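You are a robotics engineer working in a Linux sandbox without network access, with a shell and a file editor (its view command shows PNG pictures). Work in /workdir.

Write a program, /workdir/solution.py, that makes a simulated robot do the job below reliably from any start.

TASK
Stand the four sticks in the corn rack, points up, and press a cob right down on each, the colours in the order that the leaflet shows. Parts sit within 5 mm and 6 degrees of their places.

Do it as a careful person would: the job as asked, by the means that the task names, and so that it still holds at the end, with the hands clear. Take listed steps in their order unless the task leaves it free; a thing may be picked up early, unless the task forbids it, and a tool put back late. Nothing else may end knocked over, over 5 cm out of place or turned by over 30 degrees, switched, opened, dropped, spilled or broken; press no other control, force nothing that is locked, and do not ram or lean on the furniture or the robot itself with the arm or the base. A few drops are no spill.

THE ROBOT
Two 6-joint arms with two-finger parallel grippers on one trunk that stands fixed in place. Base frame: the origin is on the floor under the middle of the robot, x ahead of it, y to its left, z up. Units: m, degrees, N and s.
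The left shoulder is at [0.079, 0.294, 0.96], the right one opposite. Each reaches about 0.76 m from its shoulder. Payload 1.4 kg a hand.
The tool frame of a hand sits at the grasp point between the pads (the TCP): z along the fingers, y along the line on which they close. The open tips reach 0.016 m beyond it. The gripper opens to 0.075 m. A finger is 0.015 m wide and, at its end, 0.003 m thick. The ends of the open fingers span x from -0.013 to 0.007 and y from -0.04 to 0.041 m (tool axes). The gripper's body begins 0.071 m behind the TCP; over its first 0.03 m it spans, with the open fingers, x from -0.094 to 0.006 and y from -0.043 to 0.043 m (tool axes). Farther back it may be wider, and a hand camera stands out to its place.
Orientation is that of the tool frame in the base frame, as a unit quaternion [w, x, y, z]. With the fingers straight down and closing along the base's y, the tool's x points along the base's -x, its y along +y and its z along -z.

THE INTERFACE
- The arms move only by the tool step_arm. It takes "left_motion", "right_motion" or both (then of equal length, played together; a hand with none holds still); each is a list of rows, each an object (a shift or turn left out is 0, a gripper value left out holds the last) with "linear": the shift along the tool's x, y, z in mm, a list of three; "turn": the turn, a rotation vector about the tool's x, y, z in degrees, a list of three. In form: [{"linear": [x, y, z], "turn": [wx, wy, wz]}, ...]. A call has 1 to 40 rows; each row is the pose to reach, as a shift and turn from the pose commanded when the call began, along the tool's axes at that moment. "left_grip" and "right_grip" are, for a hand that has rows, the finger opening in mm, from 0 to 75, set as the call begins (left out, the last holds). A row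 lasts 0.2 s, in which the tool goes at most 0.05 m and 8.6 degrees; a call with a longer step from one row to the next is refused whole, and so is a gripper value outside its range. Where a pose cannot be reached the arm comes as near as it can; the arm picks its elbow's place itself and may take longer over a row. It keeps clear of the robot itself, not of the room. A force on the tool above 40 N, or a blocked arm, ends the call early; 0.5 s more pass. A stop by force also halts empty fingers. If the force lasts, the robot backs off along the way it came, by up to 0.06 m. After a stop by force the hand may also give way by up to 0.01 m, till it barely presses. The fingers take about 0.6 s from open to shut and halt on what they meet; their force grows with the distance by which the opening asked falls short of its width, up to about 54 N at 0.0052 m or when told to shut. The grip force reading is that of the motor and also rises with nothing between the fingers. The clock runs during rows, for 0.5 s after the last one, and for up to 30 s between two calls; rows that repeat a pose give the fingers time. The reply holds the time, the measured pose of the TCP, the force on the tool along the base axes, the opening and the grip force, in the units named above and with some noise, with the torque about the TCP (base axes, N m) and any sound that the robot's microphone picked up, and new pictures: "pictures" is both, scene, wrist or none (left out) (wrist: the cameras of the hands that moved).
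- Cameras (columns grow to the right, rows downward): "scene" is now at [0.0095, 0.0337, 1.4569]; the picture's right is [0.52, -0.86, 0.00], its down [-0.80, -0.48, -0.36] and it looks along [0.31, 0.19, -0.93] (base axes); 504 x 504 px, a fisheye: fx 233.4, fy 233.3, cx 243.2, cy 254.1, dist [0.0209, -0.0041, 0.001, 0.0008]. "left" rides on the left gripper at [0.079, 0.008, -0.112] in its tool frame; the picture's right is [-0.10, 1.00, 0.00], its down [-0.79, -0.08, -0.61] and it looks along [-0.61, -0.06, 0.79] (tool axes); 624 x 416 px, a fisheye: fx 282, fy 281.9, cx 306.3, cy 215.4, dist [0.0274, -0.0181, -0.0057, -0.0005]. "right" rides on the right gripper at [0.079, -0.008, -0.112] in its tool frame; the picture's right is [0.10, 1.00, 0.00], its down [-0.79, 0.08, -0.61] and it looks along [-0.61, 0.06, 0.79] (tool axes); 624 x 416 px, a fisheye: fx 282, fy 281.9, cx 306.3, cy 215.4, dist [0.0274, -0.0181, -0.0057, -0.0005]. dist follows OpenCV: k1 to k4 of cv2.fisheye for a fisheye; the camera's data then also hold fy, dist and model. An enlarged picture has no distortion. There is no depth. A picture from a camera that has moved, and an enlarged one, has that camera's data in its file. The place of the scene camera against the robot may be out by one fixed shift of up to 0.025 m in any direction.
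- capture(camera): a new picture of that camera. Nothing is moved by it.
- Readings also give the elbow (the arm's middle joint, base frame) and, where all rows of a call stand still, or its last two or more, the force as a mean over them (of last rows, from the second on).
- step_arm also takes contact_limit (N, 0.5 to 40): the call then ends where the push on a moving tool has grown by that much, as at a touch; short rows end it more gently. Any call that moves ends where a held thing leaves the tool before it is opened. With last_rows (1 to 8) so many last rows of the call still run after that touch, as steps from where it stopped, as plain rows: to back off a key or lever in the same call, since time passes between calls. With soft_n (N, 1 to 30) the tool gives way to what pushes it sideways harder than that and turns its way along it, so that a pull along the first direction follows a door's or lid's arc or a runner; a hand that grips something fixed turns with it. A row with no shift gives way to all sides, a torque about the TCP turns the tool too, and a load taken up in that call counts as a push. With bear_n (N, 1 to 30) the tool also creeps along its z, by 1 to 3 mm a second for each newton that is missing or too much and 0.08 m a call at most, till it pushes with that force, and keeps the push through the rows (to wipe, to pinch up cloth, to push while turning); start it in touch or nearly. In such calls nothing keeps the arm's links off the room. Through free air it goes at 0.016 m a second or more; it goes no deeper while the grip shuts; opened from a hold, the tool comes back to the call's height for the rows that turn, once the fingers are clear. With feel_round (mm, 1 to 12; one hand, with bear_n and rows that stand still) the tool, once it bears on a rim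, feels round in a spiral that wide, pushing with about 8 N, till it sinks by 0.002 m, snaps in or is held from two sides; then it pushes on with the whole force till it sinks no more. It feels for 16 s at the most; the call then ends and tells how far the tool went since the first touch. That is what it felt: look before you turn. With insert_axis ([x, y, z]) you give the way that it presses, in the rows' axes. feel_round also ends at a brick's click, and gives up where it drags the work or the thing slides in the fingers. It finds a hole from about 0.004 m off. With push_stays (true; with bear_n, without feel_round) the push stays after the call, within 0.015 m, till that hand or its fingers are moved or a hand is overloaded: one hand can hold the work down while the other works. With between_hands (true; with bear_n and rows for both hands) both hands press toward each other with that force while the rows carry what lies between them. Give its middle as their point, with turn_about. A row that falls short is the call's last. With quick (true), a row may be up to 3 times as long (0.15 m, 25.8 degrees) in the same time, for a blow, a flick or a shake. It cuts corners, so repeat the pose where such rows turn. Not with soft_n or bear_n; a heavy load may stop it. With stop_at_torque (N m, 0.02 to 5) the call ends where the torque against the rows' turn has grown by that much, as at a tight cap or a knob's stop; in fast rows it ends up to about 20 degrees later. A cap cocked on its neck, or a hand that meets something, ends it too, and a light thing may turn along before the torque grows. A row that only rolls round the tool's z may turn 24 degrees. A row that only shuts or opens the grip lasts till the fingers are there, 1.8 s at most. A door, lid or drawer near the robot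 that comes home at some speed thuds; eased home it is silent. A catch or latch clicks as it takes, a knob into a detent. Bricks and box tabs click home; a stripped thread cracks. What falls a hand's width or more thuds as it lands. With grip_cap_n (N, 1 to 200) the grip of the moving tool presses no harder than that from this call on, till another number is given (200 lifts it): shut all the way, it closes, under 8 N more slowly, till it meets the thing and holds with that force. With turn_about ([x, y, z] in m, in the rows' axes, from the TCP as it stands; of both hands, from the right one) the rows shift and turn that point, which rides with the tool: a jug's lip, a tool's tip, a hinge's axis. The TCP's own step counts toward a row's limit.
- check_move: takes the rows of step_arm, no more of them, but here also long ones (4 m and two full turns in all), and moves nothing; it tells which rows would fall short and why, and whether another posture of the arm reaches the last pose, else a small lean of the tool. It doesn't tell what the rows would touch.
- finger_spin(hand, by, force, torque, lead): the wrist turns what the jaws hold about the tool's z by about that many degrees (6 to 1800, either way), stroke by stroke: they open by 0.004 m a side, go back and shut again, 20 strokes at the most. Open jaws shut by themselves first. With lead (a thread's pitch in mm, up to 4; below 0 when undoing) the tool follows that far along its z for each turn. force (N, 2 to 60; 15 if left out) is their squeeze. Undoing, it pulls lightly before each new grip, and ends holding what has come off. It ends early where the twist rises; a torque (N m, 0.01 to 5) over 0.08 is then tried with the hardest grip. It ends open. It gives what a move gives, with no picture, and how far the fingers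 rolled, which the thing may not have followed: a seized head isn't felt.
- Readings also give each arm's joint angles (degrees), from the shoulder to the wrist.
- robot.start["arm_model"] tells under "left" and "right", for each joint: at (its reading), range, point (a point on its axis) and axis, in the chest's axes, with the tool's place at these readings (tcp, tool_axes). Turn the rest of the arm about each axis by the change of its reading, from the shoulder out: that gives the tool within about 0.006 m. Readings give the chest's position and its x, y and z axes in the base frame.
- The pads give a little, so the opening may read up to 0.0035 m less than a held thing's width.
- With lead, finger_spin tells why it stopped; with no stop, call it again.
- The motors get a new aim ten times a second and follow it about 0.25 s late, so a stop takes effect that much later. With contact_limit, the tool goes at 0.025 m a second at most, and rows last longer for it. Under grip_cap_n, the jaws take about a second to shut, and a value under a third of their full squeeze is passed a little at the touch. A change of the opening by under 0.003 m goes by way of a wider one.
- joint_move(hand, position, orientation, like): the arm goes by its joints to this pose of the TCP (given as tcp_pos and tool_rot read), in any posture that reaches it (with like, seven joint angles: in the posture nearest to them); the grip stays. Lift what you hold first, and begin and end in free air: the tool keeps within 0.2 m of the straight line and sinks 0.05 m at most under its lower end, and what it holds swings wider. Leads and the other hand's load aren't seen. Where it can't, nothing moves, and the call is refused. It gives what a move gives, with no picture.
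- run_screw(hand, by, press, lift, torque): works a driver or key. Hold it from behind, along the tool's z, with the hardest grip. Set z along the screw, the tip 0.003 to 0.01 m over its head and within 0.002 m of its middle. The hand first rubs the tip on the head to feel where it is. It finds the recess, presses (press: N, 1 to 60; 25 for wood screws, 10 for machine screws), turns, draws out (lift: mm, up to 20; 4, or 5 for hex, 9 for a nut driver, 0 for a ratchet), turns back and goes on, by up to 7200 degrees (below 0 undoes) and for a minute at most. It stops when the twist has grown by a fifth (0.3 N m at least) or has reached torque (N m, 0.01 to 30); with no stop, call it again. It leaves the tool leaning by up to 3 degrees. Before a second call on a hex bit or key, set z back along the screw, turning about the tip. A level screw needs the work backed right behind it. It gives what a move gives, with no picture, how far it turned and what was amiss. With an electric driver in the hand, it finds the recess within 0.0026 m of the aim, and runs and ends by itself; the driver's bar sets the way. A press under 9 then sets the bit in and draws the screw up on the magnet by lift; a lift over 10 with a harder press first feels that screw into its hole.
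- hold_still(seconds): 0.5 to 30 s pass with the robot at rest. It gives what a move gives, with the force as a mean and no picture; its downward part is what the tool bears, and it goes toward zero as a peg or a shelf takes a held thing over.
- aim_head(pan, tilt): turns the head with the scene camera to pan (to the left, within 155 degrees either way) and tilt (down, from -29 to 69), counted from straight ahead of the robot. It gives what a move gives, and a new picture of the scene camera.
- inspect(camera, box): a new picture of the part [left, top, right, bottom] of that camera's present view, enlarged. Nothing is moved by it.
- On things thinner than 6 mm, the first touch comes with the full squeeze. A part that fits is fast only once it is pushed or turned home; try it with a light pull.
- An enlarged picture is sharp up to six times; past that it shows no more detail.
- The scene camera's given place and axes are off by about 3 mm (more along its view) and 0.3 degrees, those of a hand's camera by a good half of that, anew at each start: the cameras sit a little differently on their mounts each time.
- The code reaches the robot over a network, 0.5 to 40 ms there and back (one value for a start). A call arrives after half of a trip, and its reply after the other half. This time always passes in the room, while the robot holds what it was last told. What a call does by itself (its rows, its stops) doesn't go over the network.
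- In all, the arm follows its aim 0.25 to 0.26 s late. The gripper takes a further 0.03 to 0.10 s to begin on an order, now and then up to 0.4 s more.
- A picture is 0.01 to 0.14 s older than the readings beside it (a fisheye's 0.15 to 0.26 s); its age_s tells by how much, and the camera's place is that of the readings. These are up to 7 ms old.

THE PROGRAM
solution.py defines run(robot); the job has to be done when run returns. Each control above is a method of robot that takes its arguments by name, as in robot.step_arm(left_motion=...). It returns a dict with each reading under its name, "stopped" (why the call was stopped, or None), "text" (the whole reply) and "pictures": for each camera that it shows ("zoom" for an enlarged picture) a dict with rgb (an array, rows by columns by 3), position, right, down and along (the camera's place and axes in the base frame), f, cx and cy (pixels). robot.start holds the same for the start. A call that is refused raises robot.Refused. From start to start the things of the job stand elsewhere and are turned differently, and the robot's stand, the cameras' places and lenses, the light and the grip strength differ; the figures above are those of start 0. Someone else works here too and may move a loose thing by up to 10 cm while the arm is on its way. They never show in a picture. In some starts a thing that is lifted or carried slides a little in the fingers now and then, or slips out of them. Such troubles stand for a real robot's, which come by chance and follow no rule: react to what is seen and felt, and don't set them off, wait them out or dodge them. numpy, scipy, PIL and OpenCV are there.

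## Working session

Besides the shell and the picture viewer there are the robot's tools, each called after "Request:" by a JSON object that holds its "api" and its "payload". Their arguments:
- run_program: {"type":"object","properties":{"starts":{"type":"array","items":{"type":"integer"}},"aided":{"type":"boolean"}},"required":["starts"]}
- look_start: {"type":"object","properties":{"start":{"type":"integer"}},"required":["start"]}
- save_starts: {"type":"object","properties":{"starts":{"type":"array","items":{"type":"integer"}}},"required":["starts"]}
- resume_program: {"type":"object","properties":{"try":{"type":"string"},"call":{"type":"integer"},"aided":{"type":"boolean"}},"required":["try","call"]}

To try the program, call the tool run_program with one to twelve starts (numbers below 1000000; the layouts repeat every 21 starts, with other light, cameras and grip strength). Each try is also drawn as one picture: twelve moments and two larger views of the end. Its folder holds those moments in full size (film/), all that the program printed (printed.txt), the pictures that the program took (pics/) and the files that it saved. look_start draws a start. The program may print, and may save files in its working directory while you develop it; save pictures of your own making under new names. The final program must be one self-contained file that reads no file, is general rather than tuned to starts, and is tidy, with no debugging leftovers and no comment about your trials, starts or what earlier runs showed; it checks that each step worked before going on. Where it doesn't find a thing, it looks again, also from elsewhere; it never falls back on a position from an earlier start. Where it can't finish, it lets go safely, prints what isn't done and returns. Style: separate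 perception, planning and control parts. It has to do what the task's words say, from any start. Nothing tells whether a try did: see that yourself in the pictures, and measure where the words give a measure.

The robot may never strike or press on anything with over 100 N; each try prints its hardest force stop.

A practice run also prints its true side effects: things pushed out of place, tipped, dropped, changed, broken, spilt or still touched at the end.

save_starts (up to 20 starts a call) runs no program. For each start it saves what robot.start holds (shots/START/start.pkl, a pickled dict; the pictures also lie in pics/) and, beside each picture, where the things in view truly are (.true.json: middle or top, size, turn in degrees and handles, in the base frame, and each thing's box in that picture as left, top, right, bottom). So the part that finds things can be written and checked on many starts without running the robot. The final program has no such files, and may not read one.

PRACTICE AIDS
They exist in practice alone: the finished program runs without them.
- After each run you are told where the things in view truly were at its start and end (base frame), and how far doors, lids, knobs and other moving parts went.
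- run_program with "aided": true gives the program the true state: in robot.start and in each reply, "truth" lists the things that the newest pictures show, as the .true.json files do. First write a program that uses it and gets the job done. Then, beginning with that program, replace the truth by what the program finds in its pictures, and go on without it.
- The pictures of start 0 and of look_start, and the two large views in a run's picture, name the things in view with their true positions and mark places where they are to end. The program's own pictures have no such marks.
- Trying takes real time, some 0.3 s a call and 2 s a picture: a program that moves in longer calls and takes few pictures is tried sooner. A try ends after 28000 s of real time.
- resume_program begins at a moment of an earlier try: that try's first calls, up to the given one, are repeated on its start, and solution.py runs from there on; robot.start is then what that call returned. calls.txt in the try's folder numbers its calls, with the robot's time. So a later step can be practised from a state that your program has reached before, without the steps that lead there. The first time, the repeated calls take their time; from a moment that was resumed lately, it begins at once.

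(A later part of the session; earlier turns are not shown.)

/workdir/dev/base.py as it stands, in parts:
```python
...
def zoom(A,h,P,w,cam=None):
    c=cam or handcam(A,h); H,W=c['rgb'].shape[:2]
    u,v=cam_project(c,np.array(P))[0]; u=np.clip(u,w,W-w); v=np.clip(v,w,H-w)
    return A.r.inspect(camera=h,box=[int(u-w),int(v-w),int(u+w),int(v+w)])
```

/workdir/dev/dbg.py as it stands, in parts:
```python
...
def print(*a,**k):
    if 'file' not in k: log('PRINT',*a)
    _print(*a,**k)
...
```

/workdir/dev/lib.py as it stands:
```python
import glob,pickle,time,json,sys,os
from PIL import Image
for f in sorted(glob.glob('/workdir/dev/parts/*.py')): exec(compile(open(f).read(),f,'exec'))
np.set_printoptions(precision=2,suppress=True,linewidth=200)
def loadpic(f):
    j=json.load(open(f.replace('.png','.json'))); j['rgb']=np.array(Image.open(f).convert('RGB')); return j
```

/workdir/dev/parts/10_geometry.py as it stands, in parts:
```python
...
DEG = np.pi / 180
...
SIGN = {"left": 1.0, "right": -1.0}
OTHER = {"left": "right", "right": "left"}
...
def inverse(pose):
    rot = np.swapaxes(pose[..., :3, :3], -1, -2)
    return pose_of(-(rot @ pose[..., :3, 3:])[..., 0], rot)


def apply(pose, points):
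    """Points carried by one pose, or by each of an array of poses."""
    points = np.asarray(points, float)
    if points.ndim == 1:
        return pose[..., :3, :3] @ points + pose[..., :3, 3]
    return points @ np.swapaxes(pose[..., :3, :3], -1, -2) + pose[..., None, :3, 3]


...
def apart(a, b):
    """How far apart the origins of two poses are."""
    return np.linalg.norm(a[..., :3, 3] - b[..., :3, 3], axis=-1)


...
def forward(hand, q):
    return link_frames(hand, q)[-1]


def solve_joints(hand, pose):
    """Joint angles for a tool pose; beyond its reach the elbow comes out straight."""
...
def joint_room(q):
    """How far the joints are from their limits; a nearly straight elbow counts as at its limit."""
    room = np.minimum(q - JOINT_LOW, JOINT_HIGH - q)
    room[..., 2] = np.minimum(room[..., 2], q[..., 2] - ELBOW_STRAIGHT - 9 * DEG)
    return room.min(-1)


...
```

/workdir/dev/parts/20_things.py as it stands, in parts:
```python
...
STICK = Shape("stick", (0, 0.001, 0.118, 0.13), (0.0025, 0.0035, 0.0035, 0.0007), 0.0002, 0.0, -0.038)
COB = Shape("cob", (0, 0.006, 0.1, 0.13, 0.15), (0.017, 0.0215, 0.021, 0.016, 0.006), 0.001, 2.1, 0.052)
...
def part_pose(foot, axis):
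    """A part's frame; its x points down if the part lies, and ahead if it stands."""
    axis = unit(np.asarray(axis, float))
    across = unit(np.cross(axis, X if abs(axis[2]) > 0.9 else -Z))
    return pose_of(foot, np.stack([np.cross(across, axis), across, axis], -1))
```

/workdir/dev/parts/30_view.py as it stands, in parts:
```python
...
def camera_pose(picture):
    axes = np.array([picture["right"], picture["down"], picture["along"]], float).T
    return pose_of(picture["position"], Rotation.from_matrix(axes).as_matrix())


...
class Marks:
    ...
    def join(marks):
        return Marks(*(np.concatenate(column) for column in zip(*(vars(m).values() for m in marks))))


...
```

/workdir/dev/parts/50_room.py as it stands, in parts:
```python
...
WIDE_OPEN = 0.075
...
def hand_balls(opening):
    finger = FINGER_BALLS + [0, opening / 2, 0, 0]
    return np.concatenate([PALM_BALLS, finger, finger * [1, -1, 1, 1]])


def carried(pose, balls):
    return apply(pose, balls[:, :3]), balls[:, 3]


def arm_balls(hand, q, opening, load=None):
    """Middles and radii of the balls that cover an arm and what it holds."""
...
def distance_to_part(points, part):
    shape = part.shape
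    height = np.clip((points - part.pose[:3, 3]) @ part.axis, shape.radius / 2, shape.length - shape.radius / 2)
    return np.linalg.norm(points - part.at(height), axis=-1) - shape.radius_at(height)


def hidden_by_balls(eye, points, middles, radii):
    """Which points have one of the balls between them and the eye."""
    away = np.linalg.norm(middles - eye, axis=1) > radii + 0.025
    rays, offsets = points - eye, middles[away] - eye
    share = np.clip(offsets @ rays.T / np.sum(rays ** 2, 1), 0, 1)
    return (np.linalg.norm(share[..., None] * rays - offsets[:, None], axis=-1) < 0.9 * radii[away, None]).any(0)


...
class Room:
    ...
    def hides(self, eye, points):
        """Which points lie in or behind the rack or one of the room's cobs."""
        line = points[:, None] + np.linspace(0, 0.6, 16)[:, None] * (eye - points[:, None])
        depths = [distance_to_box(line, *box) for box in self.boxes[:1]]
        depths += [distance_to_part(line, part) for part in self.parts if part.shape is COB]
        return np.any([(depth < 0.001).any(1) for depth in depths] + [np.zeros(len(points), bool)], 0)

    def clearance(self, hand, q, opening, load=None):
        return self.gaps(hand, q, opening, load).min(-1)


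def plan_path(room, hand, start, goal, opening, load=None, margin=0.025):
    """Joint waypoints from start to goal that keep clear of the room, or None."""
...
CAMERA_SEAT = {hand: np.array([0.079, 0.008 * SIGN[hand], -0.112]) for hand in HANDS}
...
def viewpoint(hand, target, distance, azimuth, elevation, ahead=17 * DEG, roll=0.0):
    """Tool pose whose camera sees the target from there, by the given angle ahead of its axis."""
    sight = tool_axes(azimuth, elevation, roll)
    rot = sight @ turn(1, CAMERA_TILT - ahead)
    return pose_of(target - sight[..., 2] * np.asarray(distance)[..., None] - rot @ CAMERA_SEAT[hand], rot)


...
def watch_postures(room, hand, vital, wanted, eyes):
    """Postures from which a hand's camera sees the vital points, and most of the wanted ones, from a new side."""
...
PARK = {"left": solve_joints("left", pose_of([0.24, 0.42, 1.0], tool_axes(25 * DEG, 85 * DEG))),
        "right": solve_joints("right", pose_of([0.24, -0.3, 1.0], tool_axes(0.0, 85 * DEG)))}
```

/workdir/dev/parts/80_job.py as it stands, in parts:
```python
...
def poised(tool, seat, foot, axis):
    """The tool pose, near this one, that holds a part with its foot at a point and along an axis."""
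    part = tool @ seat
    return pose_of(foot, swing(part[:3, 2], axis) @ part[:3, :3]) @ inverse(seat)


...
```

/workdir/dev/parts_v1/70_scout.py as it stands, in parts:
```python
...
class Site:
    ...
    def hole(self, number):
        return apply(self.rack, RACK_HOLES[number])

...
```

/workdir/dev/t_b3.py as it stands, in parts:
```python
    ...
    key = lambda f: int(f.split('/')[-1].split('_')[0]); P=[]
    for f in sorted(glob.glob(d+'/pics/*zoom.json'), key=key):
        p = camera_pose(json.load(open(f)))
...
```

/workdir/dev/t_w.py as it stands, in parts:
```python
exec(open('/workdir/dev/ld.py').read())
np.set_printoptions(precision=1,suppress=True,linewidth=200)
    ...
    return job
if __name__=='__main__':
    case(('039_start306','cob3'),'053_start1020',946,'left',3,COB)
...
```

```bash
cd /workdir/dev; cat ld.py; cat dbg.py; for d in ../runs/0[34]*; do n=${d##*start}; c=$(ls $d | grep -c pkl); [ $c -gt 0 ] && echo $d L$((n%21)) $(ls $d | grep pkl | tr '\n' ' ' | cut -c1-170); done
```

```text
exec(open('/workdir/dev/lib.py').read())
import types,copyreg
_s=open('/workdir/dev/dbg.py').read(); exec(_s[_s.index('def draw_pts'):_s.index('_Fit=Fit')])
def sheet(ims,cols,size=None,out='/workdir/pics/m1.png'):
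    size=size or 1600//cols; rows=(len(ims)+cols-1)//cols; W=np.zeros((rows*size,cols*size,3),np.uint8)
    for i,im in enumerate(ims):
        k=size/max(im.shape[:2]); im=cv2.resize(im,None,fx=k,fy=k,interpolation=cv2.INTER_AREA); W[i//cols*size:i//cols*size+im.shape[0],i%cols*size:i%cols*size+im.shape[1]]=im[:size,:size]
    Image.fromarray(W).save(out)
_m=sys.modules['sol']=types.ModuleType('sol')
def _shape(n): return STICK if n=='stick' else COB
for _c in [c for c in list(globals().values()) if isinstance(c,type)]+[_shape]: setattr(_m,_c.__name__,_c)
def loadfit(run,n):
    views,guesses,anchors,arms,room=pickle.load(open(sorted(glob.glob('/workdir/runs/*%s/fit%03d.pkl'%(run,n)))[-1],'rb'))
    anchors={views[k] if isinstance(k,int) else k:v for k,v in (anchors or {}).items()}
    def hidden(view,part,pts):
        r=replace(room,parts=[p for p in room.parts if np.linalg.norm(p.middle-part.middle)>0.03])
        return np.any([r.hides(view.eye,pts)]+[hidden_by_balls(view.eye,pts,*arm_balls(h,*arms[h])) for h in HANDS],0)
    return views,guesses,hidden,anchors
def loadstate(run,name): return pickle.load(open(sorted(glob.glob('/workdir/runs/*%s/state_%s*.pkl'%(run,name)))[-1],'rb'))[0]
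def loadview(run,n,job):
    pic=loadpic(sorted(glob.glob('/workdir/runs/*%s/pics/%03d_zoom.png'%(run,n)))[-1])
    if pic['position'][2]>1.35: return job.body.place(View('scene',pic,None))
    return lambda hand: job.body.place(View(hand,pic,solve_joints(hand,camera_pose(pic)@inverse(job.body.mounts[hand]))))
def picof(run,call):
    d=sorted(glob.glob('/workdir/runs/*%s'%run))[-1]
    calls=[int(l.split()[0]) for l in open(d+'/calls.txt') if 'inspect' in l]
    pics=sorted(int(os.path.basename(f).split('_')[0]) for f in glob.glob(d+'/pics/*zoom.png'))
    assert len(calls)==len(pics),(len(calls),len(pics)); return pics[calls.index(call)]


# ---------------------------------------------------------------- development only
import pickle, time, traceback
from PIL import Image
np.set_printoptions(precision=1,suppress=True,linewidth=220)
LOG=open('log.txt','w'); NFIT=[0]; CALLS=[0]; T0=time.time(); JOB=[None]
def log(*a): print('%d %.0fs'%(CALLS[0],JOB[0].body.reply['time_s'] if JOB[0] else 0),*a,file=LOG,flush=True)
_print=print
def print(*a,**k):
    if 'file' not in k: log('PRINT',*a)
    _print(*a,**k)
class Spy:
    def __init__(s,r): s.r=r; s.start=r.start; s.Refused=r.Refused; s.truth=[]
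    def __getattr__(s,n):
        def f(**k):
            o=getattr(s.r,n)(**k); CALLS[0]+=1
            if n=='inspect': s.truth=o.get('truth',[])
            if n=='check_move' and ('short' in o['text'] or CALLS[0]<4): log('  CHECK:',re.sub(r'(, \d+)+','..',o['text'])[:200])
            if o.get('stopped'): log('  STOPPED:',o['stopped'])
            if 'sound' in o['text'].lower() or 'heard' in o['text'].lower(): log('  SOUND:',[l for l in o['text'].split('\n') if 'sound' in l.lower() or 'heard' in l.lower()])
            return o
        return f
def draw_pts(im,px,col,r=1):
    for p in px:
        if np.all(np.abs(p)<3000): cv2.circle(im,tuple(int(round(a*8)) for a in p),int(r*8),col,1,cv2.LINE_AA,3)
def show_fit(fit,view):
    im=view.raw.astype(np.uint8).copy(); label=view.camera
    for G in fit.guesses:
        c0=inverse(G.part.pose)@view.pose; draw_pts(im,view.project(outline(view,G.part,c0,60)[0],c0),(0,128,255),0.7)
        c=fit.camera(view,G); draw_pts(im,view.project(outline(view,G.part,c,120)[0],c),(255,0,255),0.7)
        S=fit.silhouettes[view,G]
        if S.marks is not None: draw_pts(im,S.marks.pixels,(0,255,0),0.5)
        label+=' %.2f'%S.agreement(c)
    if view in fit.anchors: draw_pts(im,fit.anchors[view].pixels[:1],(255,255,0),3)
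    cv2.putText(im,label,(5,25),0,0.8,(0,255,255),2); return cv2.resize(im,(520,520*im.shape[0]//im.shape[1]))[:520]
_Fit=Fit.__init__
def _fit(self,views,guesses,hidden,anchors=None):
    _Fit(self,views,guesses,hidden,anchors)
    if all(v.camera=='scene' for v in views) and (abs(guesses[0].part.axis[2])<0.5 or self.agreement()>0.85): return
    NFIT[0]+=1; ims=[show_fit(self,v) for v in views]; h=min(i.shape[0] for i in ims)
    Image.fromarray(np.concatenate([i[:h] for i in ims],1)).save('fit%03d.jpg'%NFIT[0],quality=85)
    mv=lambda o:self.roots[o]@self.state[self.slots[o]]*([1000]*3+[57]*3)
    log('    fit%03d'%NFIT[0],''.join(v.camera[0]+'*'*(v in self.anchors) for v in views),'m%.2f'%self.merit(),*['%s %s %s'%(G.part,' '.join('%.2f/%d'%(self.silhouettes[v,G].agreement(self.camera(v,G)),self.silhouettes[v,G].exposure) for v in views),mv(G)[:5]) for G in guesses],
        'views',*[mv(v)[:3] for v in views if len(views)>1])
    if KEEP: pickle.dump((views,guesses,anchors,{h:(JOB[0].body.joints(h),JOB[0].body.opening(h)) for h in HANDS},JOB[0].site.room()),open('fit%03d.pkl'%NFIT[0],'wb'))
Fit.__init__=_fit
def short(a):
    if isinstance(a,(str,int,Part)): return str(a)
    return '.'
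def traced(cls,name,after=None):
    f=getattr(cls,name)
    def g(self,*a,**k):
        if not after: log(name,*map(short,a))
        r=f(self,*a,**k)
        if after: log('  '+name,*map(short,a),'->',after(self,r,*a))
        return r
    setattr(cls,name,g)
def near_truth(job,part):
    T=[t for t in job.body.robot.truth if part.shape.name in t['name'] and 'corn' in t['name']]
    if not T: return ''
    t=min(T,key=lambda t:np.linalg.norm(t['centre']-part.middle)); return 'truth %s tilt %s'%(t['centre'],t['tilt'])
for n in ('pick_up','pass_over','set_in','recover','lay_down','press_again','take_hold','draw_rack'): traced(Job,n)
_pp=plan_pick
def plan_pick(room,part,*a):
    r=_pp(room,part,*a); log('  plan_pick',r and (r.hand,r.grip[:3,3]*1000,'lean %.0f'%(np.arcsin(-r.grip[2,2])/DEG),'open %.0f'%(r.opening*1000))); return r
traced(Job,'reach',lambda s,r,h,t:'%s F %s'%((t[:3,3]-s.body.pose(h)[:3,3])*1000,np.array(s.body.reply[h+'_force'])))
traced(Site,'look_again',lambda s,r,p,h:'%.1f at %s rise %.0f'%(r*1000,p.middle*1000,np.arcsin(p.axis[2])/DEG))
_tow=plan_tow
def plan_tow(*a):
    r=_tow(*a); log('  plan_tow',r and (r[0],r[1]*1000),stretches(a[1])*1000); return r
for n in ('look_closer','find_rack','search_table'): traced(Site,n)
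traced(Job,'press',lambda s,r,h:r)
traced(Site,'take_stock',lambda s,r,u:'rack %s %.1f '%(s.rack[:2,3]*1000,s.calibration.values[45]/DEG)+' '.join('%s%d %s'%(k[0].name,k[1],v*1000) for k,v in r.items()))
_learn=Calibration.learn
def learn(self,sight):
    r=_learn(self,sight); LEARNT.append('%s%s%.0f'%(sight.view.camera[0],'+' if r else '-',self.cost)); return r
Calibration.learn=learn; LEARNT=[]
traced(Job,'close_on',lambda s,r,h,p:'%.4f'%s.body.opening(h))
def _aim(s,r,h,*a):
    p=s.body.held(h); w=shoulder_swing(h,s.body.pose(h),s.body.load[h].seat[:3,3]); o=p.at(0)-r.mouth; o[:2]-=(o[2]+0.0005)*w[:2]/w[2]
    return 'offset %s tilt %.1f doubt %.2f grip %s %s'%(o*1000,angle_between(p.axis,r.up)/DEG,r.doubt*1000,inverse(s.body.load[h].seat)[:3,3]*1000,near_truth(s,p))
traced(Job,'take_aim',_aim); traced(Job,'enter',lambda s,r,*a:r)
def _dip(s,r,h,*a): return (s.held(h).at(0)-AIM[0].mouth)*1000
AIM=[None]; _enter=Job.enter
def enter(self,hand,aim): AIM[0]=aim; r=_enter(self,hand,aim); AIM[0]=None; return r
Job.enter=enter; traced(Body,'dip',_dip)
_play=Body.play; INAP=[0,0]
def play(self,hand,aims,**k):
    r=_play(self,hand,aims,**k)
    if np.ndim(INAP[0]): MISS.append((apply(INAP[0],INAP[1])-apply(self.pose(hand),INAP[1]))*1000)
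    return r
Body.play=play; _approach=Body.approach; MISS=[]
def approach(self,hand,pose,*a,**k):
    INAP[0]=pose; INAP[1]=a[2] if len(a)>2 else np.zeros(3); MISS.clear(); r=_approach(self,hand,pose,*a,**k); INAP[0]=0; log('  approach',hand,*MISS); return r
Body.approach=approach
_feed=Body.feed
def feed(self,hand,shift,**k):
    g=self.pose(hand)[:3,3]+shift; _feed(self,hand,shift,**k)
    if self.load[hand]: log('  feed',hand,shift*1000,'short',(g-self.pose(hand)[:3,3])*1000,'F',np.array(self.reply[hand+'_force']),_dip(self,0,hand) if AIM[0] else '')
Body.feed=feed
_follow=Body.follow
def follow(self,hand,way,*a,**k):
    r=_follow(self,hand,way,*a,**k); q=self.read_joints(hand)
    if VERBOSE: log('   follow',hand,len(way),'miss',(forward(hand,way[-1])[:3,3]-self.pose(hand)[:3,3])*1000,'aim-est',(self.aim[hand][:3,3]-forward(hand,q+self.lead(hand,q))[:3,3])*1000,'q',q/DEG)
    return r
Body.follow=follow; VERBOSE=False
traced(Body,'push',lambda s,r,h,*a:s.pose(h)[:3,3]*1000)
traced(Site,'survey',lambda s,r,h:'rack %s yaw %.1f order %s sides %s sights %s\n   %s'%(s.rack[:3,3]*1000,s.calibration.values[45]/DEG,s.order,(round(float(s.sides[0]),3),*s.body.gains.values()),' '.join(LEARNT),[(str(p),(p.middle*1000).astype(int).tolist(),int(np.arctan2(p.axis[1],p.axis[0])/DEG),round(float(p.merit),2)) for p in s.lying]))
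traced(Site,'find',lambda s,r,c:[(p.middle*1000).astype(int).tolist() for p in r])
_supply=Job.supply
def supply(self,shape,number):
    log('supply',shape.name,number,'real %.0fs'%(time.time()-T0))
    robot=self.body.robot; self.body.robot=None; sights=self.site.calibration.sights; self.site.calibration.sights=[]
    pickle.dump((self,CALLS[0]),open('state_%s%d_%d.pkl'%(shape.name,number,CALLS[0]),'wb')); self.body.robot=robot; self.site.calibration.sights=sights
    _supply(self,shape,number)
Job.supply=supply
import copyreg, sys, types
_m=sys.modules['sol']=types.ModuleType('sol')
def _shape(n): return STICK if n=='stick' else COB
copyreg.pickle(Shape,lambda s:(_shape,(s.name,)))
for _c in [c for c in globals().values() if isinstance(c,type) and c.__module__==__name__]+[_shape]: _c.__module__='sol'; setattr(_m,_c.__name__,_c)
KEEP=False; RESUME=None
_init=Job.__init__
def init(self,robot):
    if RESUME:
        job,CALLS[0]=pickle.load(open(RESUME,'rb')); self.__dict__.update(job.__dict__); self.body.robot=robot; self.site.calibration.settle(); self.body.reply={**self.body.reply,**{k:v for k,v in robot.start.items() if k.startswith(('left','right','time'))}}
        Site.survey=lambda s:None
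        for o,k,v in ((self,'pressed',set()),(self,'attempts',Counter()),(self,'origin',None),(self,'tow',None),(self,'rack_home',None),(self,'setbacks',defaultdict(Counter)),(self.site,'missed',[]),(self.body,'snaps',0)):
            if not hasattr(o,k): setattr(o,k,v)
    else: _init(self,robot)
    JOB[0]=self
Job.__init__=init
_run=run
def run(robot):
    try: _run(Spy(robot))
    except Exception: log(traceback.format_exc()); raise
    log('end, real %.0fs'%(time.time()-T0))
../runs/030_start7 L7 fit001.pkl fit002.pkl fit003.pkl fit004.pkl fit005.pkl fit009.pkl fit010.pkl fit011.pkl fit012.pkl fit013.pkl fit014.pkl fit015.pkl fit016.pkl fit017.pkl fit018.pkl fit01
../runs/033_start109 L4 state_cob0_637.pkl state_cob1_696.pkl state_cob2_751.pkl state_cob2_785.pkl state_cob2_807.pkl state_cob2_845.pkl state_cob2_854.pkl state_cob2_876.pkl state_cob2_910.pkl
../runs/033_start110 L5 state_cob0_665.pkl state_cob1_726.pkl state_cob2_787.pkl state_cob3_847.pkl state_stick0_229.pkl state_stick0_267.pkl state_stick0_323.pkl state_stick1_453.pkl state_stic
../runs/033_start113 L8 state_cob0_519.pkl state_cob0_565.pkl state_cob1_630.pkl state_cob2_694.pkl state_cob3_755.pkl state_stick0_94.pkl state_stick1_200.pkl state_stick1_245.pkl state_stick2_
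../runs/033_start118 L13 state_cob0_599.pkl state_cob1_660.pkl state_cob2_717.pkl state_cob3_787.pkl state_stick0_94.pkl state_stick1_197.pkl state_stick2_339.pkl state_stick3_469.pkl
../runs/033_start119 L14 state_cob0_494.pkl state_cob1_555.pkl state_cob2_610.pkl state_cob3_669.pkl state_stick0_90.pkl state_stick1_196.pkl state_stick2_300.pkl state_stick3_404.pkl
../runs/033_start120 L15 state_cob0_527.pkl state_cob1_584.pkl state_cob2_647.pkl state_cob3_702.pkl state_stick0_94.pkl state_stick1_202.pkl state_stick1_249.pkl state_stick2_331.pkl state_stick
../runs/033_start121 L16 state_cob0_554.pkl state_cob1_624.pkl state_cob2_691.pkl state_cob3_762.pkl state_stick0_94.pkl state_stick1_201.pkl state_stick1_240.pkl state_stick2_311.pkl state_stick
../runs/033_start122 L17 state_cob0_708.pkl state_cob1_765.pkl state_cob2_835.pkl state_cob3_904.pkl state_stick0_94.pkl state_stick1_193.pkl state_stick2_339.pkl state_stick3_575.pkl
../runs/033_start123 L18 state_cob0_941.pkl state_cob1_1000.pkl state_cob1_1015.pkl state_cob1_1030.pkl state_cob1_1045.pkl state_cob1_1063.pkl state_cob1_1078.pkl state_cob1_1093.pkl state_cob1_
../runs/033_start124 L19 state_cob0_577.pkl state_cob1_638.pkl state_cob2_713.pkl state_cob3_779.pkl state_stick0_94.pkl state_stick1_198.pkl state_stick2_304.pkl state_stick3_422.pkl
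../runs/033_start125 L20 state_cob0_681.pkl state_cob1_746.pkl state_cob2_812.pkl state_cob3_877.pkl state_stick0_94.pkl state_stick1_271.pkl state_stick1_293.pkl state_stick2_462.pkl state_stick
../runs/033_start129 L3 state_cob0_530.pkl state_cob1_601.pkl state_cob2_675.pkl state_cob3_792.pkl state_stick0_94.pkl state_stick1_181.pkl state_stick2_289.pkl state_stick3_397.pkl
../runs/034_start109 L4 fit001.pkl fit002.pkl fit003.pkl fit004.pkl fit005.pkl fit010.pkl fit011.pkl fit012.pkl fit013.pkl fit014.pkl fit015.pkl fit016.pkl fit017.pkl fit018.pkl fit019.pkl fit02
../runs/034_start110 L5 fit001.pkl fit002.pkl fit003.pkl fit004.pkl fit005.pkl fit008.pkl fit009.pkl fit010.pkl fit011.pkl fit012.pkl fit013.pkl fit014.pkl fit015.pkl fit016.pkl fit017.pkl fit02
../runs/034_start123 L18 fit001.pkl fit002.pkl fit003.pkl fit004.pkl fit005.pkl fit011.pkl fit012.pkl fit013.pkl fit014.pkl fit015.pkl fit016.pkl fit017.pkl fit018.pkl fit021.pkl fit022.pkl fit02
../runs/034_start126 L0 fit001.pkl fit002.pkl fit003.pkl fit004.pkl fit005.pkl fit016.pkl fit017.pkl fit018.pkl fit019.pkl fit020.pkl fit027.pkl fit028.pkl fit029.pkl fit030.pkl fit031.pkl fit03
../runs/034_start127 L1 fit001.pkl fit002.pkl fit003.pkl fit004.pkl fit005.pkl fit010.pkl fit011.pkl fit012.pkl fit013.pkl fit014.pkl fit020.pkl fit021.pkl fit022.pkl fit023.pkl fit024.pkl fit02
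../runs/034_start128 L2 fit001.pkl fit002.pkl fit003.pkl fit004.pkl fit005.pkl fit010.pkl fit011.pkl fit012.pkl fit013.pkl fit014.pkl fit017.pkl fit018.pkl fit019.pkl fit020.pkl fit021.pkl fit02
../runs/034_start131 L5 fit001.pkl fit002.pkl fit003.pkl fit004.pkl fit005.pkl fit010.pkl fit011.pkl fit012.pkl fit013.pkl fit014.pkl fit015.pkl fit016.pkl fit017.pkl fit018.pkl fit019.pkl fit02
../runs/034_start132 L6 fit001.pkl fit002.pkl fit003.pkl fit004.pkl fit005.pkl fit010.pkl fit011.pkl fit012.pkl fit013.pkl fit014.pkl fit015.pkl fit016.pkl fit021.pkl fit022.pkl fit023.pkl fit02
../runs/034_start135 L9 fit001.pkl fit002.pkl fit003.pkl fit004.pkl fit005.pkl fit006.pkl fit007.pkl fit015.pkl fit016.pkl fit017.pkl fit018.pkl fit019.pkl fit020.pkl fit021.pkl fit022.pkl fit02
../runs/034_start136 L10 fit001.pkl fit002.pkl fit003.pkl fit004.pkl fit005.pkl fit009.pkl fit010.pkl fit011.pkl fit012.pkl fit013.pkl fit014.pkl fit020.pkl fit023.pkl fit024.pkl fit025.pkl fit02
../runs/034_start138 L12 fit001.pkl fit002.pkl fit003.pkl fit004.pkl fit005.pkl fit014.pkl fit015.pkl fit016.pkl fit017.pkl fit018.pkl fit019.pkl fit020.pkl fit021.pkl fit022.pkl fit025.pkl fit02
../runs/038_start130 L4 state_cob0_734.pkl state_cob1_801.pkl state_cob2_859.pkl state_cob2_908.pkl state_cob3_983.pkl state_stick0_94.pkl state_stick1_187.pkl state_stick1_230.pkl state_stick1_
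../runs/038_start133 L7 state_stick0_94.pkl state_stick1_193.pkl state_stick2_303.pkl state_stick3_409.pkl state_stick3_481.pkl state_stick3_495.pkl state_stick3_511.pkl state_stick3_524.pkl sta
../runs/038_start134 L8 state_stick0_168.pkl state_stick0_94.pkl state_stick1_243.pkl state_stick2_361.pkl state_stick3_1035.pkl state_stick3_1126.pkl state_stick3_1220.pkl state_stick3_461.pkl
../runs/038_start137 L11 state_stick0_94.pkl state_stick1_209.pkl state_stick2_301.pkl state_stick3_1037.pkl state_stick3_395.pkl state_stick3_471.pkl state_stick3_503.pkl state_stick3_534.pkl st
../runs/038_start139 L13 state_cob0_790.pkl state_cob1_859.pkl state_cob2_919.pkl state_cob3_983.pkl state_stick0_167.pkl state_stick0_94.pkl state_stick1_284.pkl state_stick2_378.pkl state_stick
../runs/038_start140 L14 state_cob0_616.pkl state_cob1_673.pkl state_cob1_720.pkl state_cob2_788.pkl state_cob3_855.pkl state_stick0_92.pkl state_stick1_188.pkl state_stick1_233.pkl state_stick2_
../runs/038_start141 L15 state_cob0_508.pkl state_cob1_567.pkl state_cob2_633.pkl state_cob3_699.pkl state_cob3_744.pkl state_stick0_94.pkl state_stick1_196.pkl state_stick2_312.pkl state_stick3_
../runs/038_start142 L16 state_stick0_178.pkl state_stick0_94.pkl state_stick1_311.pkl state_stick1_385.pkl state_stick1_425.pkl state_stick1_460.pkl state_stick1_499.pkl state_stick1_535.pkl sta
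../runs/038_start143 L17 state_stick0_165.pkl state_stick0_219.pkl state_stick0_94.pkl state_stick1_322.pkl state_stick1_365.pkl state_stick2_465.pkl state_stick3_564.pkl state_stick3_586.pkl sta
../runs/038_start144 L18 state_stick0_136.pkl state_stick0_94.pkl state_stick1_237.pkl state_stick1_311.pkl state_stick2_418.pkl state_stick2_461.pkl state_stick3_653.pkl state_stick3_669.pkl sta
../runs/038_start145 L19 state_cob0_670.pkl state_cob1_729.pkl state_cob1_777.pkl state_cob2_1012.pkl state_cob2_1031.pkl state_cob2_1046.pkl state_cob2_1064.pkl state_cob2_1079.pkl state_cob2_10
../runs/038_start146 L20 state_stick0_94.pkl state_stick1_201.pkl state_stick1_247.pkl state_stick1_299.pkl state_stick1_333.pkl state_stick2_490.pkl state_stick2_566.pkl state_stick3_1057.pkl st
../runs/039_start300 L6 state_cob0_694.pkl state_cob1_757.pkl state_cob2_833.pkl state_cob2_877.pkl state_cob3_958.pkl state_stick0_94.pkl state_stick1_251.pkl state_stick2_424.pkl state_stick3_
../runs/039_start301 L7 state_cob0_542.pkl state_cob1_603.pkl state_cob2_666.pkl state_cob3_729.pkl state_stick0_94.pkl state_stick1_230.pkl state_stick2_336.pkl state_stick3_448.pkl
../runs/039_start302 L8 state_cob0_545.pkl state_cob1_606.pkl state_cob2_673.pkl state_cob3_750.pkl state_stick0_94.pkl state_stick1_188.pkl state_stick2_294.pkl state_stick3_431.pkl
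../runs/039_start303 L9 state_cob0_608.pkl state_cob1_708.pkl state_cob2_813.pkl state_cob3_881.pkl state_stick0_94.pkl state_stick1_197.pkl state_stick2_346.pkl state_stick3_479.pkl
../runs/039_start304 L10 state_cob0_615.pkl state_cob1_678.pkl state_cob2_746.pkl state_cob3_821.pkl state_stick0_94.pkl state_stick1_200.pkl state_stick2_294.pkl state_stick3_417.pkl
../runs/039_start305 L11 state_cob0_561.pkl state_cob1_626.pkl state_cob2_691.pkl state_cob3_760.pkl state_stick0_94.pkl state_stick1_226.pkl state_stick2_337.pkl state_stick3_431.pkl
../runs/039_start306 L12 state_cob0_581.pkl state_cob1_648.pkl state_cob2_725.pkl state_cob3_799.pkl state_stick0_94.pkl state_stick1_234.pkl state_stick2_332.pkl state_stick3_458.pkl
../runs/039_start307 L13 state_cob0_547.pkl state_cob1_610.pkl state_cob2_668.pkl state_cob3_739.pkl state_stick0_94.pkl state_stick1_221.pkl state_stick2_327.pkl state_stick3_435.pkl
../runs/039_start308 L14 state_cob0_496.pkl state_cob1_559.pkl state_cob2_616.pkl state_cob3_681.pkl state_stick0_92.pkl state_stick1_212.pkl state_stick2_302.pkl state_stick3_392.pkl
../runs/039_start309 L15 state_cob0_543.pkl state_cob1_604.pkl state_cob1_641.pkl state_cob2_706.pkl state_cob3_779.pkl state_stick0_94.pkl state_stick1_243.pkl state_stick2_359.pkl state_stick3_
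../runs/039_start310 L16 state_cob0_531.pkl state_cob1_592.pkl state_cob2_663.pkl state_cob3_728.pkl state_stick0_94.pkl state_stick1_225.pkl state_stick2_321.pkl state_stick3_413.pkl
../runs/039_start311 L17 state_cob0_575.pkl state_cob1_646.pkl state_cob2_715.pkl state_cob3_810.pkl state_stick0_94.pkl state_stick1_193.pkl state_stick2_313.pkl state_stick3_442.pkl
../runs/041_start311 L17 views003.pkl views004.pkl views005.pkl views006.pkl views007.pkl views008.pkl views009.pkl views010.pkl
../runs/049_start311 L17 state_up_810.pkl
```

```bash
cd /workdir/dev; cat > t_w3.py <<'EOF'
exec(open('/workdir/dev/ld.py').read())
np.set_printoptions(precision=0,suppress=True,linewidth=220)
def mount(h):
    s = SIGN[h]; return camera_pose(dict(position=[.079, .008*s, -.112], right=[-.1*s, 1, 0], down=[-.79, -.08*s, -.61], along=[-.61, -.06*s, .79]))
def lineups(d):
    key = lambda f: int(f.split('/')[-1].split('_')[0]); P=[]
    for f in sorted(glob.glob(d+'/pics/*zoom.json'), key=key):
        p = camera_pose(json.load(open(f)))
        if p[2,3]<1.35: P.append(p)
    i=0
    while i<len(P)-3:
        n=1
        while i+2*n+1<len(P) and apart(P[i],P[i+2*n])<.04: n+=1
        h='left' if P[i][1,3]>P[i+1][1,3] else 'right'; t=P[i]@inverse(mount(h))
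        if n>1 and t[0,3]>.56:
            o=OTHER[h]; parked=apart(P[i+2*n-1]@inverse(mount(o)),forward(o,PARK[o]))<.05
            yield h,P[i+2*n-2]@inverse(mount(h)),parked,n; i+=2*n
        else: i+=1
def state_of(L):
    for d in sorted(glob.glob('/workdir/runs/03[3489]*'))[::-1]:
        if int(d.split('start')[1])%21==L:
            f=sorted(glob.glob(d+'/state_cob0*.pkl'))
            if f: return pickle.load(open(f[0],'rb'))[0]
def cases(only_parked=True):
    for d in sorted(glob.glob('/workdir/runs/05[234]*')):
        L=int(d.split('start')[1])%21
        if L==5: continue
        for h,tool,parked,n in lineups(d):
            if only_parked and not parked: continue
            job=state_of(L); site=job.site
            number=int(np.argmin([np.linalg.norm((site.hole(k)-tool[:3,3])[:2]) for k in range(4)]))
            if np.linalg.norm((site.hole(number)-tool[:3,3])[:2])>.04: continue
            shape=COB if tool[2,3]>.92 else STICK
            site.placed={(STICK,k):site.wanted(STICK,k) for k in range(4 if shape is COB else number)}
            if shape is COB: site.placed.update({(COB,k):site.wanted(COB,k) for k in range(number)})
            site.lying=[p for p in site.lying if p.colour not in site.order[:number+1]] if shape is COB else site.lying
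            stick=[site.placed[STICK,number]] if shape is COB else []
            mouth=site.hole(number)+(STICK.length+STICK.seat if stick else 0)*Z
            seat=inverse(tool)@part_pose(mouth+0.007*Z,Z)
            stages=[poised(tool,seat,mouth+k*Z,Z) for k in (.03,0,-.04)]
            balls=[arm_balls(h,solve_joints(h,s),WIDE_OPEN) for s in stages]
            room=replace(site.room(without=stick),other_arm=tuple(map(np.concatenate,zip(*balls))))
            wanted=mouth+np.outer(np.linspace(-.08 if stick else 0,shape.length,14),Z); vital=mouth+np.outer([.002,.012],Z)
            yield '%s L%d %s%d %s n%d %s'%(d[-4:],L,shape.name,number,h[0],n,'P'*int(parked)),room,OTHER[h],vital,wanted,[apply(tool,CAMERA_SEAT[h])],balls
def why(room, hand, vital, wanted, eyes):
    random = np.random.default_rng(4); n = 6000; target = vital.mean(0)
    azimuth, distance = random.uniform(-120, 120, n) * DEG, random.uniform(0.18, .55, n)
    elevation, roll = random.uniform(11, 45, n) * DEG, random.normal(0, 8, n) * DEG
    poses = viewpoint(hand, target, distance, azimuth, elevation, random.uniform(12, 26, n) * DEG, roll)
    q = solve_joints(hand, poses); a = np.flatnonzero(joint_room(q) > 5 * DEG); cl=room.clearance(hand, q[a], WIDE_OPEN); b = a[cl > 0.035]
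    c=Counter()
    for k in b:
        eye = apply(poses[k], CAMERA_SEAT[hand]); lines = eye + np.linspace(0, 1.4, 90)[:, None, None] * (vital - eye)
        r=(any((distance_to_part(lines if part.shape is STICK else lines[:64], part) < 0.01).any() for part in room.parts),hidden_by_balls(eye, vital, room.other_arm[0], room.other_arm[1] + 0.004).any(),hidden_by_balls(eye, vital, *carried(poses[k], hand_balls(WIDE_OPEN))).any(),room.hides(eye,vital).any())
        c[''.join(l for l,x in zip('LAFH',r) if x)]+=1
    return 'sides %.2f reach %d clear %d %s az %s el %s d %s'%(room.sides[0],len(a),len(b),dict(c),*[np.percentile(v[b],[0,50,100]) if len(b) else '' for v in (azimuth/DEG,elevation/DEG,distance*100)])
if __name__=='__main__':
    for name,*a,balls in cases():
        print(name,len(watch_postures(*a)),why(*a))
EOF
time python t_w3.py
```

```text
1012 L4 cob1 l n2 P 1 sides -0.42 reach 433 clear 210 {'A': 209, '': 1} az [25. 48. 76.] el [11. 18. 31.] d [37. 48. 55.]
1012 L4 cob3 l n4 P 1 sides -0.42 reach 866 clear 276 {'A': 274, 'LA': 1, '': 1} az [16. 43. 81.] el [11. 21. 37.] d [34. 48. 55.]
1015 L7 cob0 l n2 P 4 sides -0.42 reach 843 clear 559 {'A': 445, '': 114} az [21. 57. 94.] el [11. 20. 35.] d [28. 43. 55.]
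1015 L7 cob1 l n2 P 4 sides -0.42 reach 1153 clear 305 {'A': 277, '': 13, 'LA': 15} az [25. 61. 94.] el [11. 20. 38.] d [33. 47. 55.]
1015 L7 cob3 l n4 P 3 sides -0.42 reach 1733 clear 269 {'A': 253, '': 11, 'L': 3, 'LA': 2} az [13. 49. 91.] el [11. 24. 42.] d [29. 45. 55.]
1016 L8 cob0 l n2 P 0 sides -0.42 reach 461 clear 425 {'A': 425} az [16. 47. 87.] el [11. 17. 32.] d [27. 45. 55.]
1019 L11 cob0 l n2 P 4 sides -0.42 reach 666 clear 454 {'A': 445, '': 9} az [21. 55. 87.] el [11. 19. 34.] d [30. 45. 55.]
1020 L12 cob2 r n3 P 4 sides -0.51 reach 1135 clear 671 {'A': 376, '': 270, 'L': 23, 'LH': 2} az [-75. -33.   5.] el [11. 21. 37.] d [28. 45. 55.]
1020 L12 cob3 l n30 P 4 sides -0.51 reach 1275 clear 376 {'A': 328, '': 48} az [-3. 39. 72.] el [11. 22. 39.] d [30. 47. 55.]
1021 L13 cob1 l n2 P 1 sides -0.43 reach 523 clear 335 {'A': 334, '': 1} az [17. 46. 76.] el [11. 19. 34.] d [32. 47. 55.]
1021 L13 cob3 l n4 P 4 sides -0.43 reach 970 clear 374 {'A': 363, '': 11} az [ 5. 42. 73.] el [11. 21. 37.] d [28. 46. 55.]
1050 L0 stick2 l n3 P 4 sides -0.48 reach 1338 clear 477 {'': 368, 'A': 108, 'L': 1} az [ 7. 46. 81.] el [11. 22. 43.] d [30. 47. 55.]
1054 L4 cob1 l n2 P 0 sides -0.42 reach 433 clear 194 {'A': 194} az [25. 49. 76.] el [11. 17. 31.] d [37. 49. 55.]
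1054 L4 cob3 l n4 P 0 sides -0.42 reach 866 clear 277 {'A': 276, 'LA': 1} az [16. 43. 81.] el [11. 21. 37.] d [34. 47. 55.]
1056 L6 cob0 l n2 P 0 sides -0.53 reach 616 clear 351 {'A': 351} az [16. 45. 75.] el [11. 20. 34.] d [32. 47. 55.]
1063 L13 cob1 l n2 P 2 sides -0.43 reach 523 clear 341 {'A': 339, '': 2} az [17. 46. 76.] el [11. 19. 34.] d [32. 47. 55.]
1063 L13 cob3 l n4 P 4 sides -0.43 reach 970 clear 373 {'A': 363, '': 10} az [ 5. 42. 73.] el [11. 21. 37.] d [28. 46. 55.]
1068 L18 cob0 l n2 P 4 sides -0.50 reach 340 clear 195 {'A': 173, '': 22} az [17. 45. 71.] el [11. 18. 29.] d [35. 48. 55.]
1068 L18 cob2 l n44 P 4 sides -0.50 reach 621 clear 314 {'A': 250, '': 64} az [ 5. 41. 68.] el [11. 20. 34.] d [32. 47. 55.]
1070 L20 cob1 l n2 P 4 sides -0.49 reach 427 clear 303 {'A': 287, '': 16} az [ 9. 41. 69.] el [11. 18. 31.] d [31. 47. 55.]
1070 L20 cob2 l n4 P 4 sides -0.49 reach 597 clear 359 {'A': 327, '': 32} az [ 5. 40. 68.] el [11. 20. 34.] d [30. 47. 55.]
real	0m12.135s
user	0m10.879s
sys	0m1.392s
```

```bash
cd /workdir/dev; sed -n '700,730p' ../runs/054_start1068/calls.txt | tr '\n' ';'; echo; cat > t_w4.py <<'EOF'
exec(open('/workdir/dev/t_w3.py').read().split("if __name__")[0])
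for name,room,hand,vital,wanted,eyes,balls in cases():
    if '1068' in name or '1070' in name:
        for side in (-.50,-.46,-.42,-.40,-.38):
            r=replace(room,sides=(side,.6)); Q=watch_postures(r,hand,vital,wanted,eyes)
            print(name,side,len(Q),[plan_path(replace(r,other_arm=balls[0]),hand,PARK[hand],q,WIDE_OPEN) is not None for q in Q],why(r,hand,vital,wanted,eyes))
EOF
python t_w4.py; grep -n "def right_edge" -A25 parts/*.py
```

```text
700 715.4 s check_move;701 716.7 s step_arm;702 717.7 s hold_still;703 717.7 s inspect;704 718.8 s check_move;705 718.8 s check_move;706 723.6 s step_arm;707 724.0 s inspect;708 725.1 s hold_still;709 725.1 s inspect;710 726.2 s hold_still;711 726.2 s inspect;712 726.3 s inspect;713 727.0 s check_move;714 729.9 s step_arm;715 730.0 s check_move;716 732.9 s step_arm;717 732.9 s check_move;718 735.9 s step_arm;719 735.9 s check_move;720 738.6 s step_arm;721 739.7 s hold_still;722 739.7 s inspect;723 740.8 s hold_still;724 740.8 s inspect;725 740.8 s inspect;726 741.8 s check_move;727 744.8 s step_arm;728 745.8 s hold_still;729 745.8 s inspect;730 746.9 s hold_still;
1068 L18 cob0 l n2 P -0.5 4 [True, True, True, True] sides -0.50 reach 340 clear 195 {'A': 173, '': 22} az [17. 45. 71.] el [11. 18. 29.] d [35. 48. 55.]
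1068 L18 cob0 l n2 P -0.46 4 [True, True, True, True] sides -0.46 reach 340 clear 195 {'A': 173, '': 22} az [17. 45. 71.] el [11. 18. 29.] d [35. 48. 55.]
1068 L18 cob0 l n2 P -0.42 4 [True, True, True, True] sides -0.42 reach 340 clear 195 {'A': 173, '': 22} az [17. 45. 71.] el [11. 18. 29.] d [35. 48. 55.]
1068 L18 cob0 l n2 P -0.4 4 [True, True, True, True] sides -0.40 reach 340 clear 195 {'A': 173, '': 22} az [17. 45. 71.] el [11. 18. 29.] d [35. 48. 55.]
1068 L18 cob0 l n2 P -0.38 4 [True, True, True, True] sides -0.38 reach 340 clear 191 {'A': 169, '': 22} az [17. 45. 71.] el [11. 18. 29.] d [35. 48. 55.]
1068 L18 cob2 l n44 P -0.5 4 [True, True, True, True] sides -0.50 reach 621 clear 314 {'A': 250, '': 64} az [ 5. 41. 68.] el [11. 20. 34.] d [32. 47. 55.]
1068 L18 cob2 l n44 P -0.46 4 [True, True, True, True] sides -0.46 reach 621 clear 309 {'A': 250, '': 59} az [ 5. 41. 68.] el [11. 21. 34.] d [32. 47. 55.]
1068 L18 cob2 l n44 P -0.42 4 [True, True, True, True] sides -0.42 reach 621 clear 294 {'A': 246, '': 48} az [ 5. 40. 68.] el [11. 21. 34.] d [32. 47. 55.]
1068 L18 cob2 l n44 P -0.4 4 [True, True, True, True] sides -0.40 reach 621 clear 277 {'A': 238, '': 39} az [ 5. 40. 68.] el [11. 21. 34.] d [32. 47. 55.]
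1068 L18 cob2 l n44 P -0.38 4 [True, True, True, True] sides -0.38 reach 621 clear 221 {'A': 194, '': 27} az [ 5. 39. 68.] el [11. 23. 34.] d [32. 46. 55.]
1070 L20 cob1 l n2 P -0.5 4 [True, True, True, True] sides -0.50 reach 427 clear 303 {'A': 287, '': 16} az [ 9. 41. 69.] el [11. 18. 31.] d [31. 47. 55.]
1070 L20 cob1 l n2 P -0.46 4 [True, True, True, True] sides -0.46 reach 427 clear 303 {'A': 287, '': 16} az [ 9. 41. 69.] el [11. 18. 31.] d [31. 47. 55.]
1070 L20 cob1 l n2 P -0.42 4 [True, True, True, True] sides -0.42 reach 427 clear 303 {'A': 287, '': 16} az [ 9. 41. 69.] el [11. 18. 31.] d [31. 47. 55.]
1070 L20 cob1 l n2 P -0.4 4 [True, True, True, True] sides -0.40 reach 427 clear 298 {'A': 285, '': 13} az [ 9. 41. 69.] el [11. 19. 31.] d [31. 47. 55.]
1070 L20 cob1 l n2 P -0.38 4 [True, True, True, True] sides -0.38 reach 427 clear 286 {'A': 275, '': 11} az [ 9. 41. 68.] el [11. 19. 31.] d [31. 46. 55.]
1070 L20 cob2 l n4 P -0.5 4 [True, True, True, True] sides -0.50 reach 597 clear 359 {'A': 327, '': 32} az [ 5. 40. 68.] el [11. 20. 34.] d [30. 47. 55.]
1070 L20 cob2 l n4 P -0.46 4 [True, True, True, True] sides -0.46 reach 597 clear 355 {'A': 327, '': 28} az [ 5. 40. 68.] el [11. 20. 34.] d [30. 47. 55.]
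1070 L20 cob2 l n4 P -0.42 4 [True, True, True, True] sides -0.42 reach 597 clear 342 {'A': 320, '': 22} az [ 5. 39. 68.] el [11. 20. 34.] d [30. 47. 55.]
1070 L20 cob2 l n4 P -0.4 4 [True, True, True, True] sides -0.40 reach 597 clear 329 {'A': 310, '': 19} az [ 5. 39. 68.] el [11. 20. 34.] d [30. 46. 55.]
1070 L20 cob2 l n4 P -0.38 4 [True, True, True, True] sides -0.38 reach 597 clear 279 {'A': 268, '': 11} az [ 5. 39. 68.] el [11. 21. 34.] d [30. 46. 55.]
parts/45_table.py:99:def right_edge(view, table):
parts/45_table.py-100-    """The y at which the table, and with it the free room, ends on the right; other things may hide much of it."""
parts/45_table.py-101-    aside, ahead = np.meshgrid(np.arange(-0.4, -0.75, -0.005), np.linspace(0.42, 0.85, 40))
parts/45_table.py-102-    pixels = view.project(np.stack([ahead, aside, np.full_like(aside, table)], -1))
parts/45_table.py-103-    brown = np.nan_to_num(view.sample(pixels, likeness(tones(view.raw, 1.0), "table"))) > 0.3
parts/45_table.py-104-    brown = ndimage.binary_opening(brown, np.ones((1, 4)))
parts/45_table.py-105-    return np.percentile(np.where(brown, aside, aside.max()).min(1), 20)
parts/45_table.py-106-
parts/45_table.py-107-
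parts/45_table.py-108-def find_leaflet(view, rack):
parts/45_table.py-109-    """Pose of the leaflet, found by the racks printed on it and fitted to its edges; or None."""
parts/45_table.py-110-    real = cv2.dilate(view.mask(apply(rack, RACK_CORNERS)), np.ones((9, 9)))
parts/45_table.py-111-    printed = np.argwhere(cv2.erode((greenness(view.rgb) > 0.025) * (1 - real), np.ones((3, 3))))[:, ::-1]
parts/45_table.py-112-    if len(printed) < 100:
parts/45_table.py-113-        return None
parts/45_table.py-114-    middle = np.array([0, 0.4 * LEAFLET_SIZE[1], 0])
parts/45_table.py-115-    height = rack[2, 3] + middle[1] * np.sin(LEAFLET_SLOPE)
parts/45_table.py-116-    seen = view.on_level(np.percentile(printed, [3, 97], axis=0).mean(0), height)
parts/45_table.py-117-    following = np.roll(LEAFLET_CORNERS, -1, 0)
parts/45_table.py-118-    points = np.linspace(LEAFLET_CORNERS, following, 32, axis=1)[:, 1:-1].reshape(-1, 3)
parts/45_table.py-119-    outward = np.repeat(unit(np.cross(following - LEAFLET_CORNERS, Z)), 30, 0)
parts/45_table.py-120-    image = tones(view.raw, 0.8)
parts/45_table.py-121-
parts/45_table.py-122-    def sheets(moves):
parts/45_table.py-123-        rot = turn(2, moves[..., 2] - np.pi / 2) @ turn(0, LEAFLET_SLOPE)
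parts/45_table.py-124-        return pose_of(seen + moves * [1, 1, 0], rot) @ pose_of(-middle)
```

```bash
cd /workdir/dev; for r in ../runs/054*; do echo "== $r"; cat $r/printed.txt; done 2>/dev/null; cat > t_b4.py <<'EOF'
from seq import *
run,t0,t1=sys.argv[1],float(sys.argv[2]),float(sys.argv[3])
np.set_printoptions(precision=1)
key = lambda f: int(f.split('/')[-1].split('_')[0])
fs = sorted(glob.glob('/workdir/runs/%s/pics/*zoom.json' % run), key=key)
calls = [l.split() for l in open('/workdir/runs/%s/calls.txt' % run) if 'inspect' in l]
for f,c in zip(fs,calls):
    if t0<float(c[1])<t1:
        p=camera_pose(json.load(open(f)))
        if p[2,3]<1.35: print(key(f),c[0],c[1],p[:3,3]*1000,end=' | ')
        else: print(key(f),'scene')
EOF
python t_b4.py 054_start1055 250 700 | cut -c1-600
```

```text
== ../runs/054_start1020
cob 4: the left arm was stopped (stopped in row 11 (left hand): the force on the tool passed its limit at 40 N (the readings are from after the stop); the commanded pose is now the measured one)
== ../runs/054_start1034
== ../runs/054_start1050
== ../runs/054_start1053
== ../runs/054_start1054
== ../runs/054_start1055
== ../runs/054_start1056
== ../runs/054_start1059
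== ../runs/054_start1062
== ../runs/054_start1063
== ../runs/054_start1068
cob 3: the white cob does not go in
== ../runs/054_start1070
294 263 256.4 [ 430.6 -128.8  834.3] | 296 265 257.5 [357.6  98.6 933.1] | 316 284 275.1 [400.4  55.3 917.1] | 318 286 276.2 [ 407.8 -175.5  880.7] | 330 scene
332 299 293.3 [658.6 180.7 863.8] | 334 301 294.4 [ 608.9 -151.1  877.3] | 345 311 307.6 [658.8 185.3 849.7] | 347 313 308.7 [ 611.3 -149.7  878.2] | 358 323 323.8 [662.2 183.6 858.7] | 360 325 324.9 [ 610.9 -149.2  877.4] | 361 scene
375 339 340.8 [660.6 184.8 850.6] | 377 341 341.9 [471.1 -46.  877.2] | 378 scene
389 352 355.3 [658.1 184.8 850. ] | 391 354 356.4 [470.7 -45.8 877.6] | 392 scene
402 365 370.2 [656.6 182.3 850.7] | 404 367 371.3 [470.4 -45.6 878.1] | 405 scene
416 378 384.6 [659.  184.8 850.7] | 418 380 385.7 [470.2 -45.3 878.5] | 419 scene
430 391 399.1 [656.8 183.4 845.7] | 432 393 400.2 [470.1 -45.2 879. ] | 433 scene
446 407 415.8 [657.7 180.5 851.9] | 449 409 416.9 [561.8 -78.2 864.3] | 450 scene
458 418 427.4 [657.9 182.5 848.9] | 460 420 428.5 [562.3 -78.5 864.3] | 461 scene
471 scene
473 433 436.4 [655.9 181.3 845.7] | 475 435 437.5 [ 609.2 -150.7  878.2] | 486 445 451.4 [659.6 181.4 856. ] | 488 447 452.4 [ 609.7 -151.   878.5] | 499 457 465.7 [658.3 180.2 852.1] | 501 459 466.8 [ 610.1 -151.3  878.5] | 502 scene
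515 473 482.4 [658.9 180.8 850.8] | 517 475 483.5 [469.4 -51.4 879. ] | 518 scene
529 486 497.2 [658.8 178.9 855. ] | 531 488 498.3 [468.9 -51.2 879.2] | 532 scene
542 499 512.1 [656.8 180.4 851.4] | 544 501 513.1 [468.5 -51.1 879.4] | 545 scene
556 scene
558 514 522.1 [657.3 182.9 858.2] | 560 516 523.2 [ 609.2 -152.6  879.6] | 570 526 536.6 [660.2 183.7 860.6] | 572 528 537.7 [ 609.6 -153.1  879.3] | 583 538 551.0 [658.7 183.1 856.8] | 585 540 552.1 [ 609.6 -153.6  879. ] | 586 scene
599 554 567.7 [658.1 183.2 855.7] | 601 556 568.8 [469.2 -47.7 876.4] | 602 scene
613 scene
615 569 578.3 [657.5 185.2 856. ] | 617 571 579.4 [ 609.  -149.6  877.8] | 627 581 592.6 [659.3 185.2 861.2] | 629 583 593.7 [ 609.5 -149.9  877.8] | 635 589 601.3 [657.5 185.1 856.3] | 637 591 602.4 [ 609.9 -149.8  877.7] | 638 scene
646 599 609.1 [658.4 185.3 858.3] | 648 601 610.2 [493.6 -19.4 900.7] | 649 scene
659 612 623.7 [656.3 184.1 849.2] | 661 614 624.8 [493.1 -19.4 901. ] | 662 scene
672 625 638.1 [657.7 185.4 847.3] | 674 627 639.2 [492.8 -19.1 901.3] | 675 scene
686 scene
688 640 646.8 [656.7 187.2 848.8] | 690 642 647.9 [ 608.6 -154.   877.9] | 698 650 658.1 [658.6 184.9 855.6] | 700 652 659.2 [ 608.7 -154.2  877.4] | 710 662 672.5 [656.9 184.4 853.5] | 712 664 673.6 [ 608.6 -154.2  877.1] | 713 scene
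727 678 689.5 [659.5 184.6 858. ] | 729 680 690.5 [467.9 -47.9 877.2] | 730 scene
```

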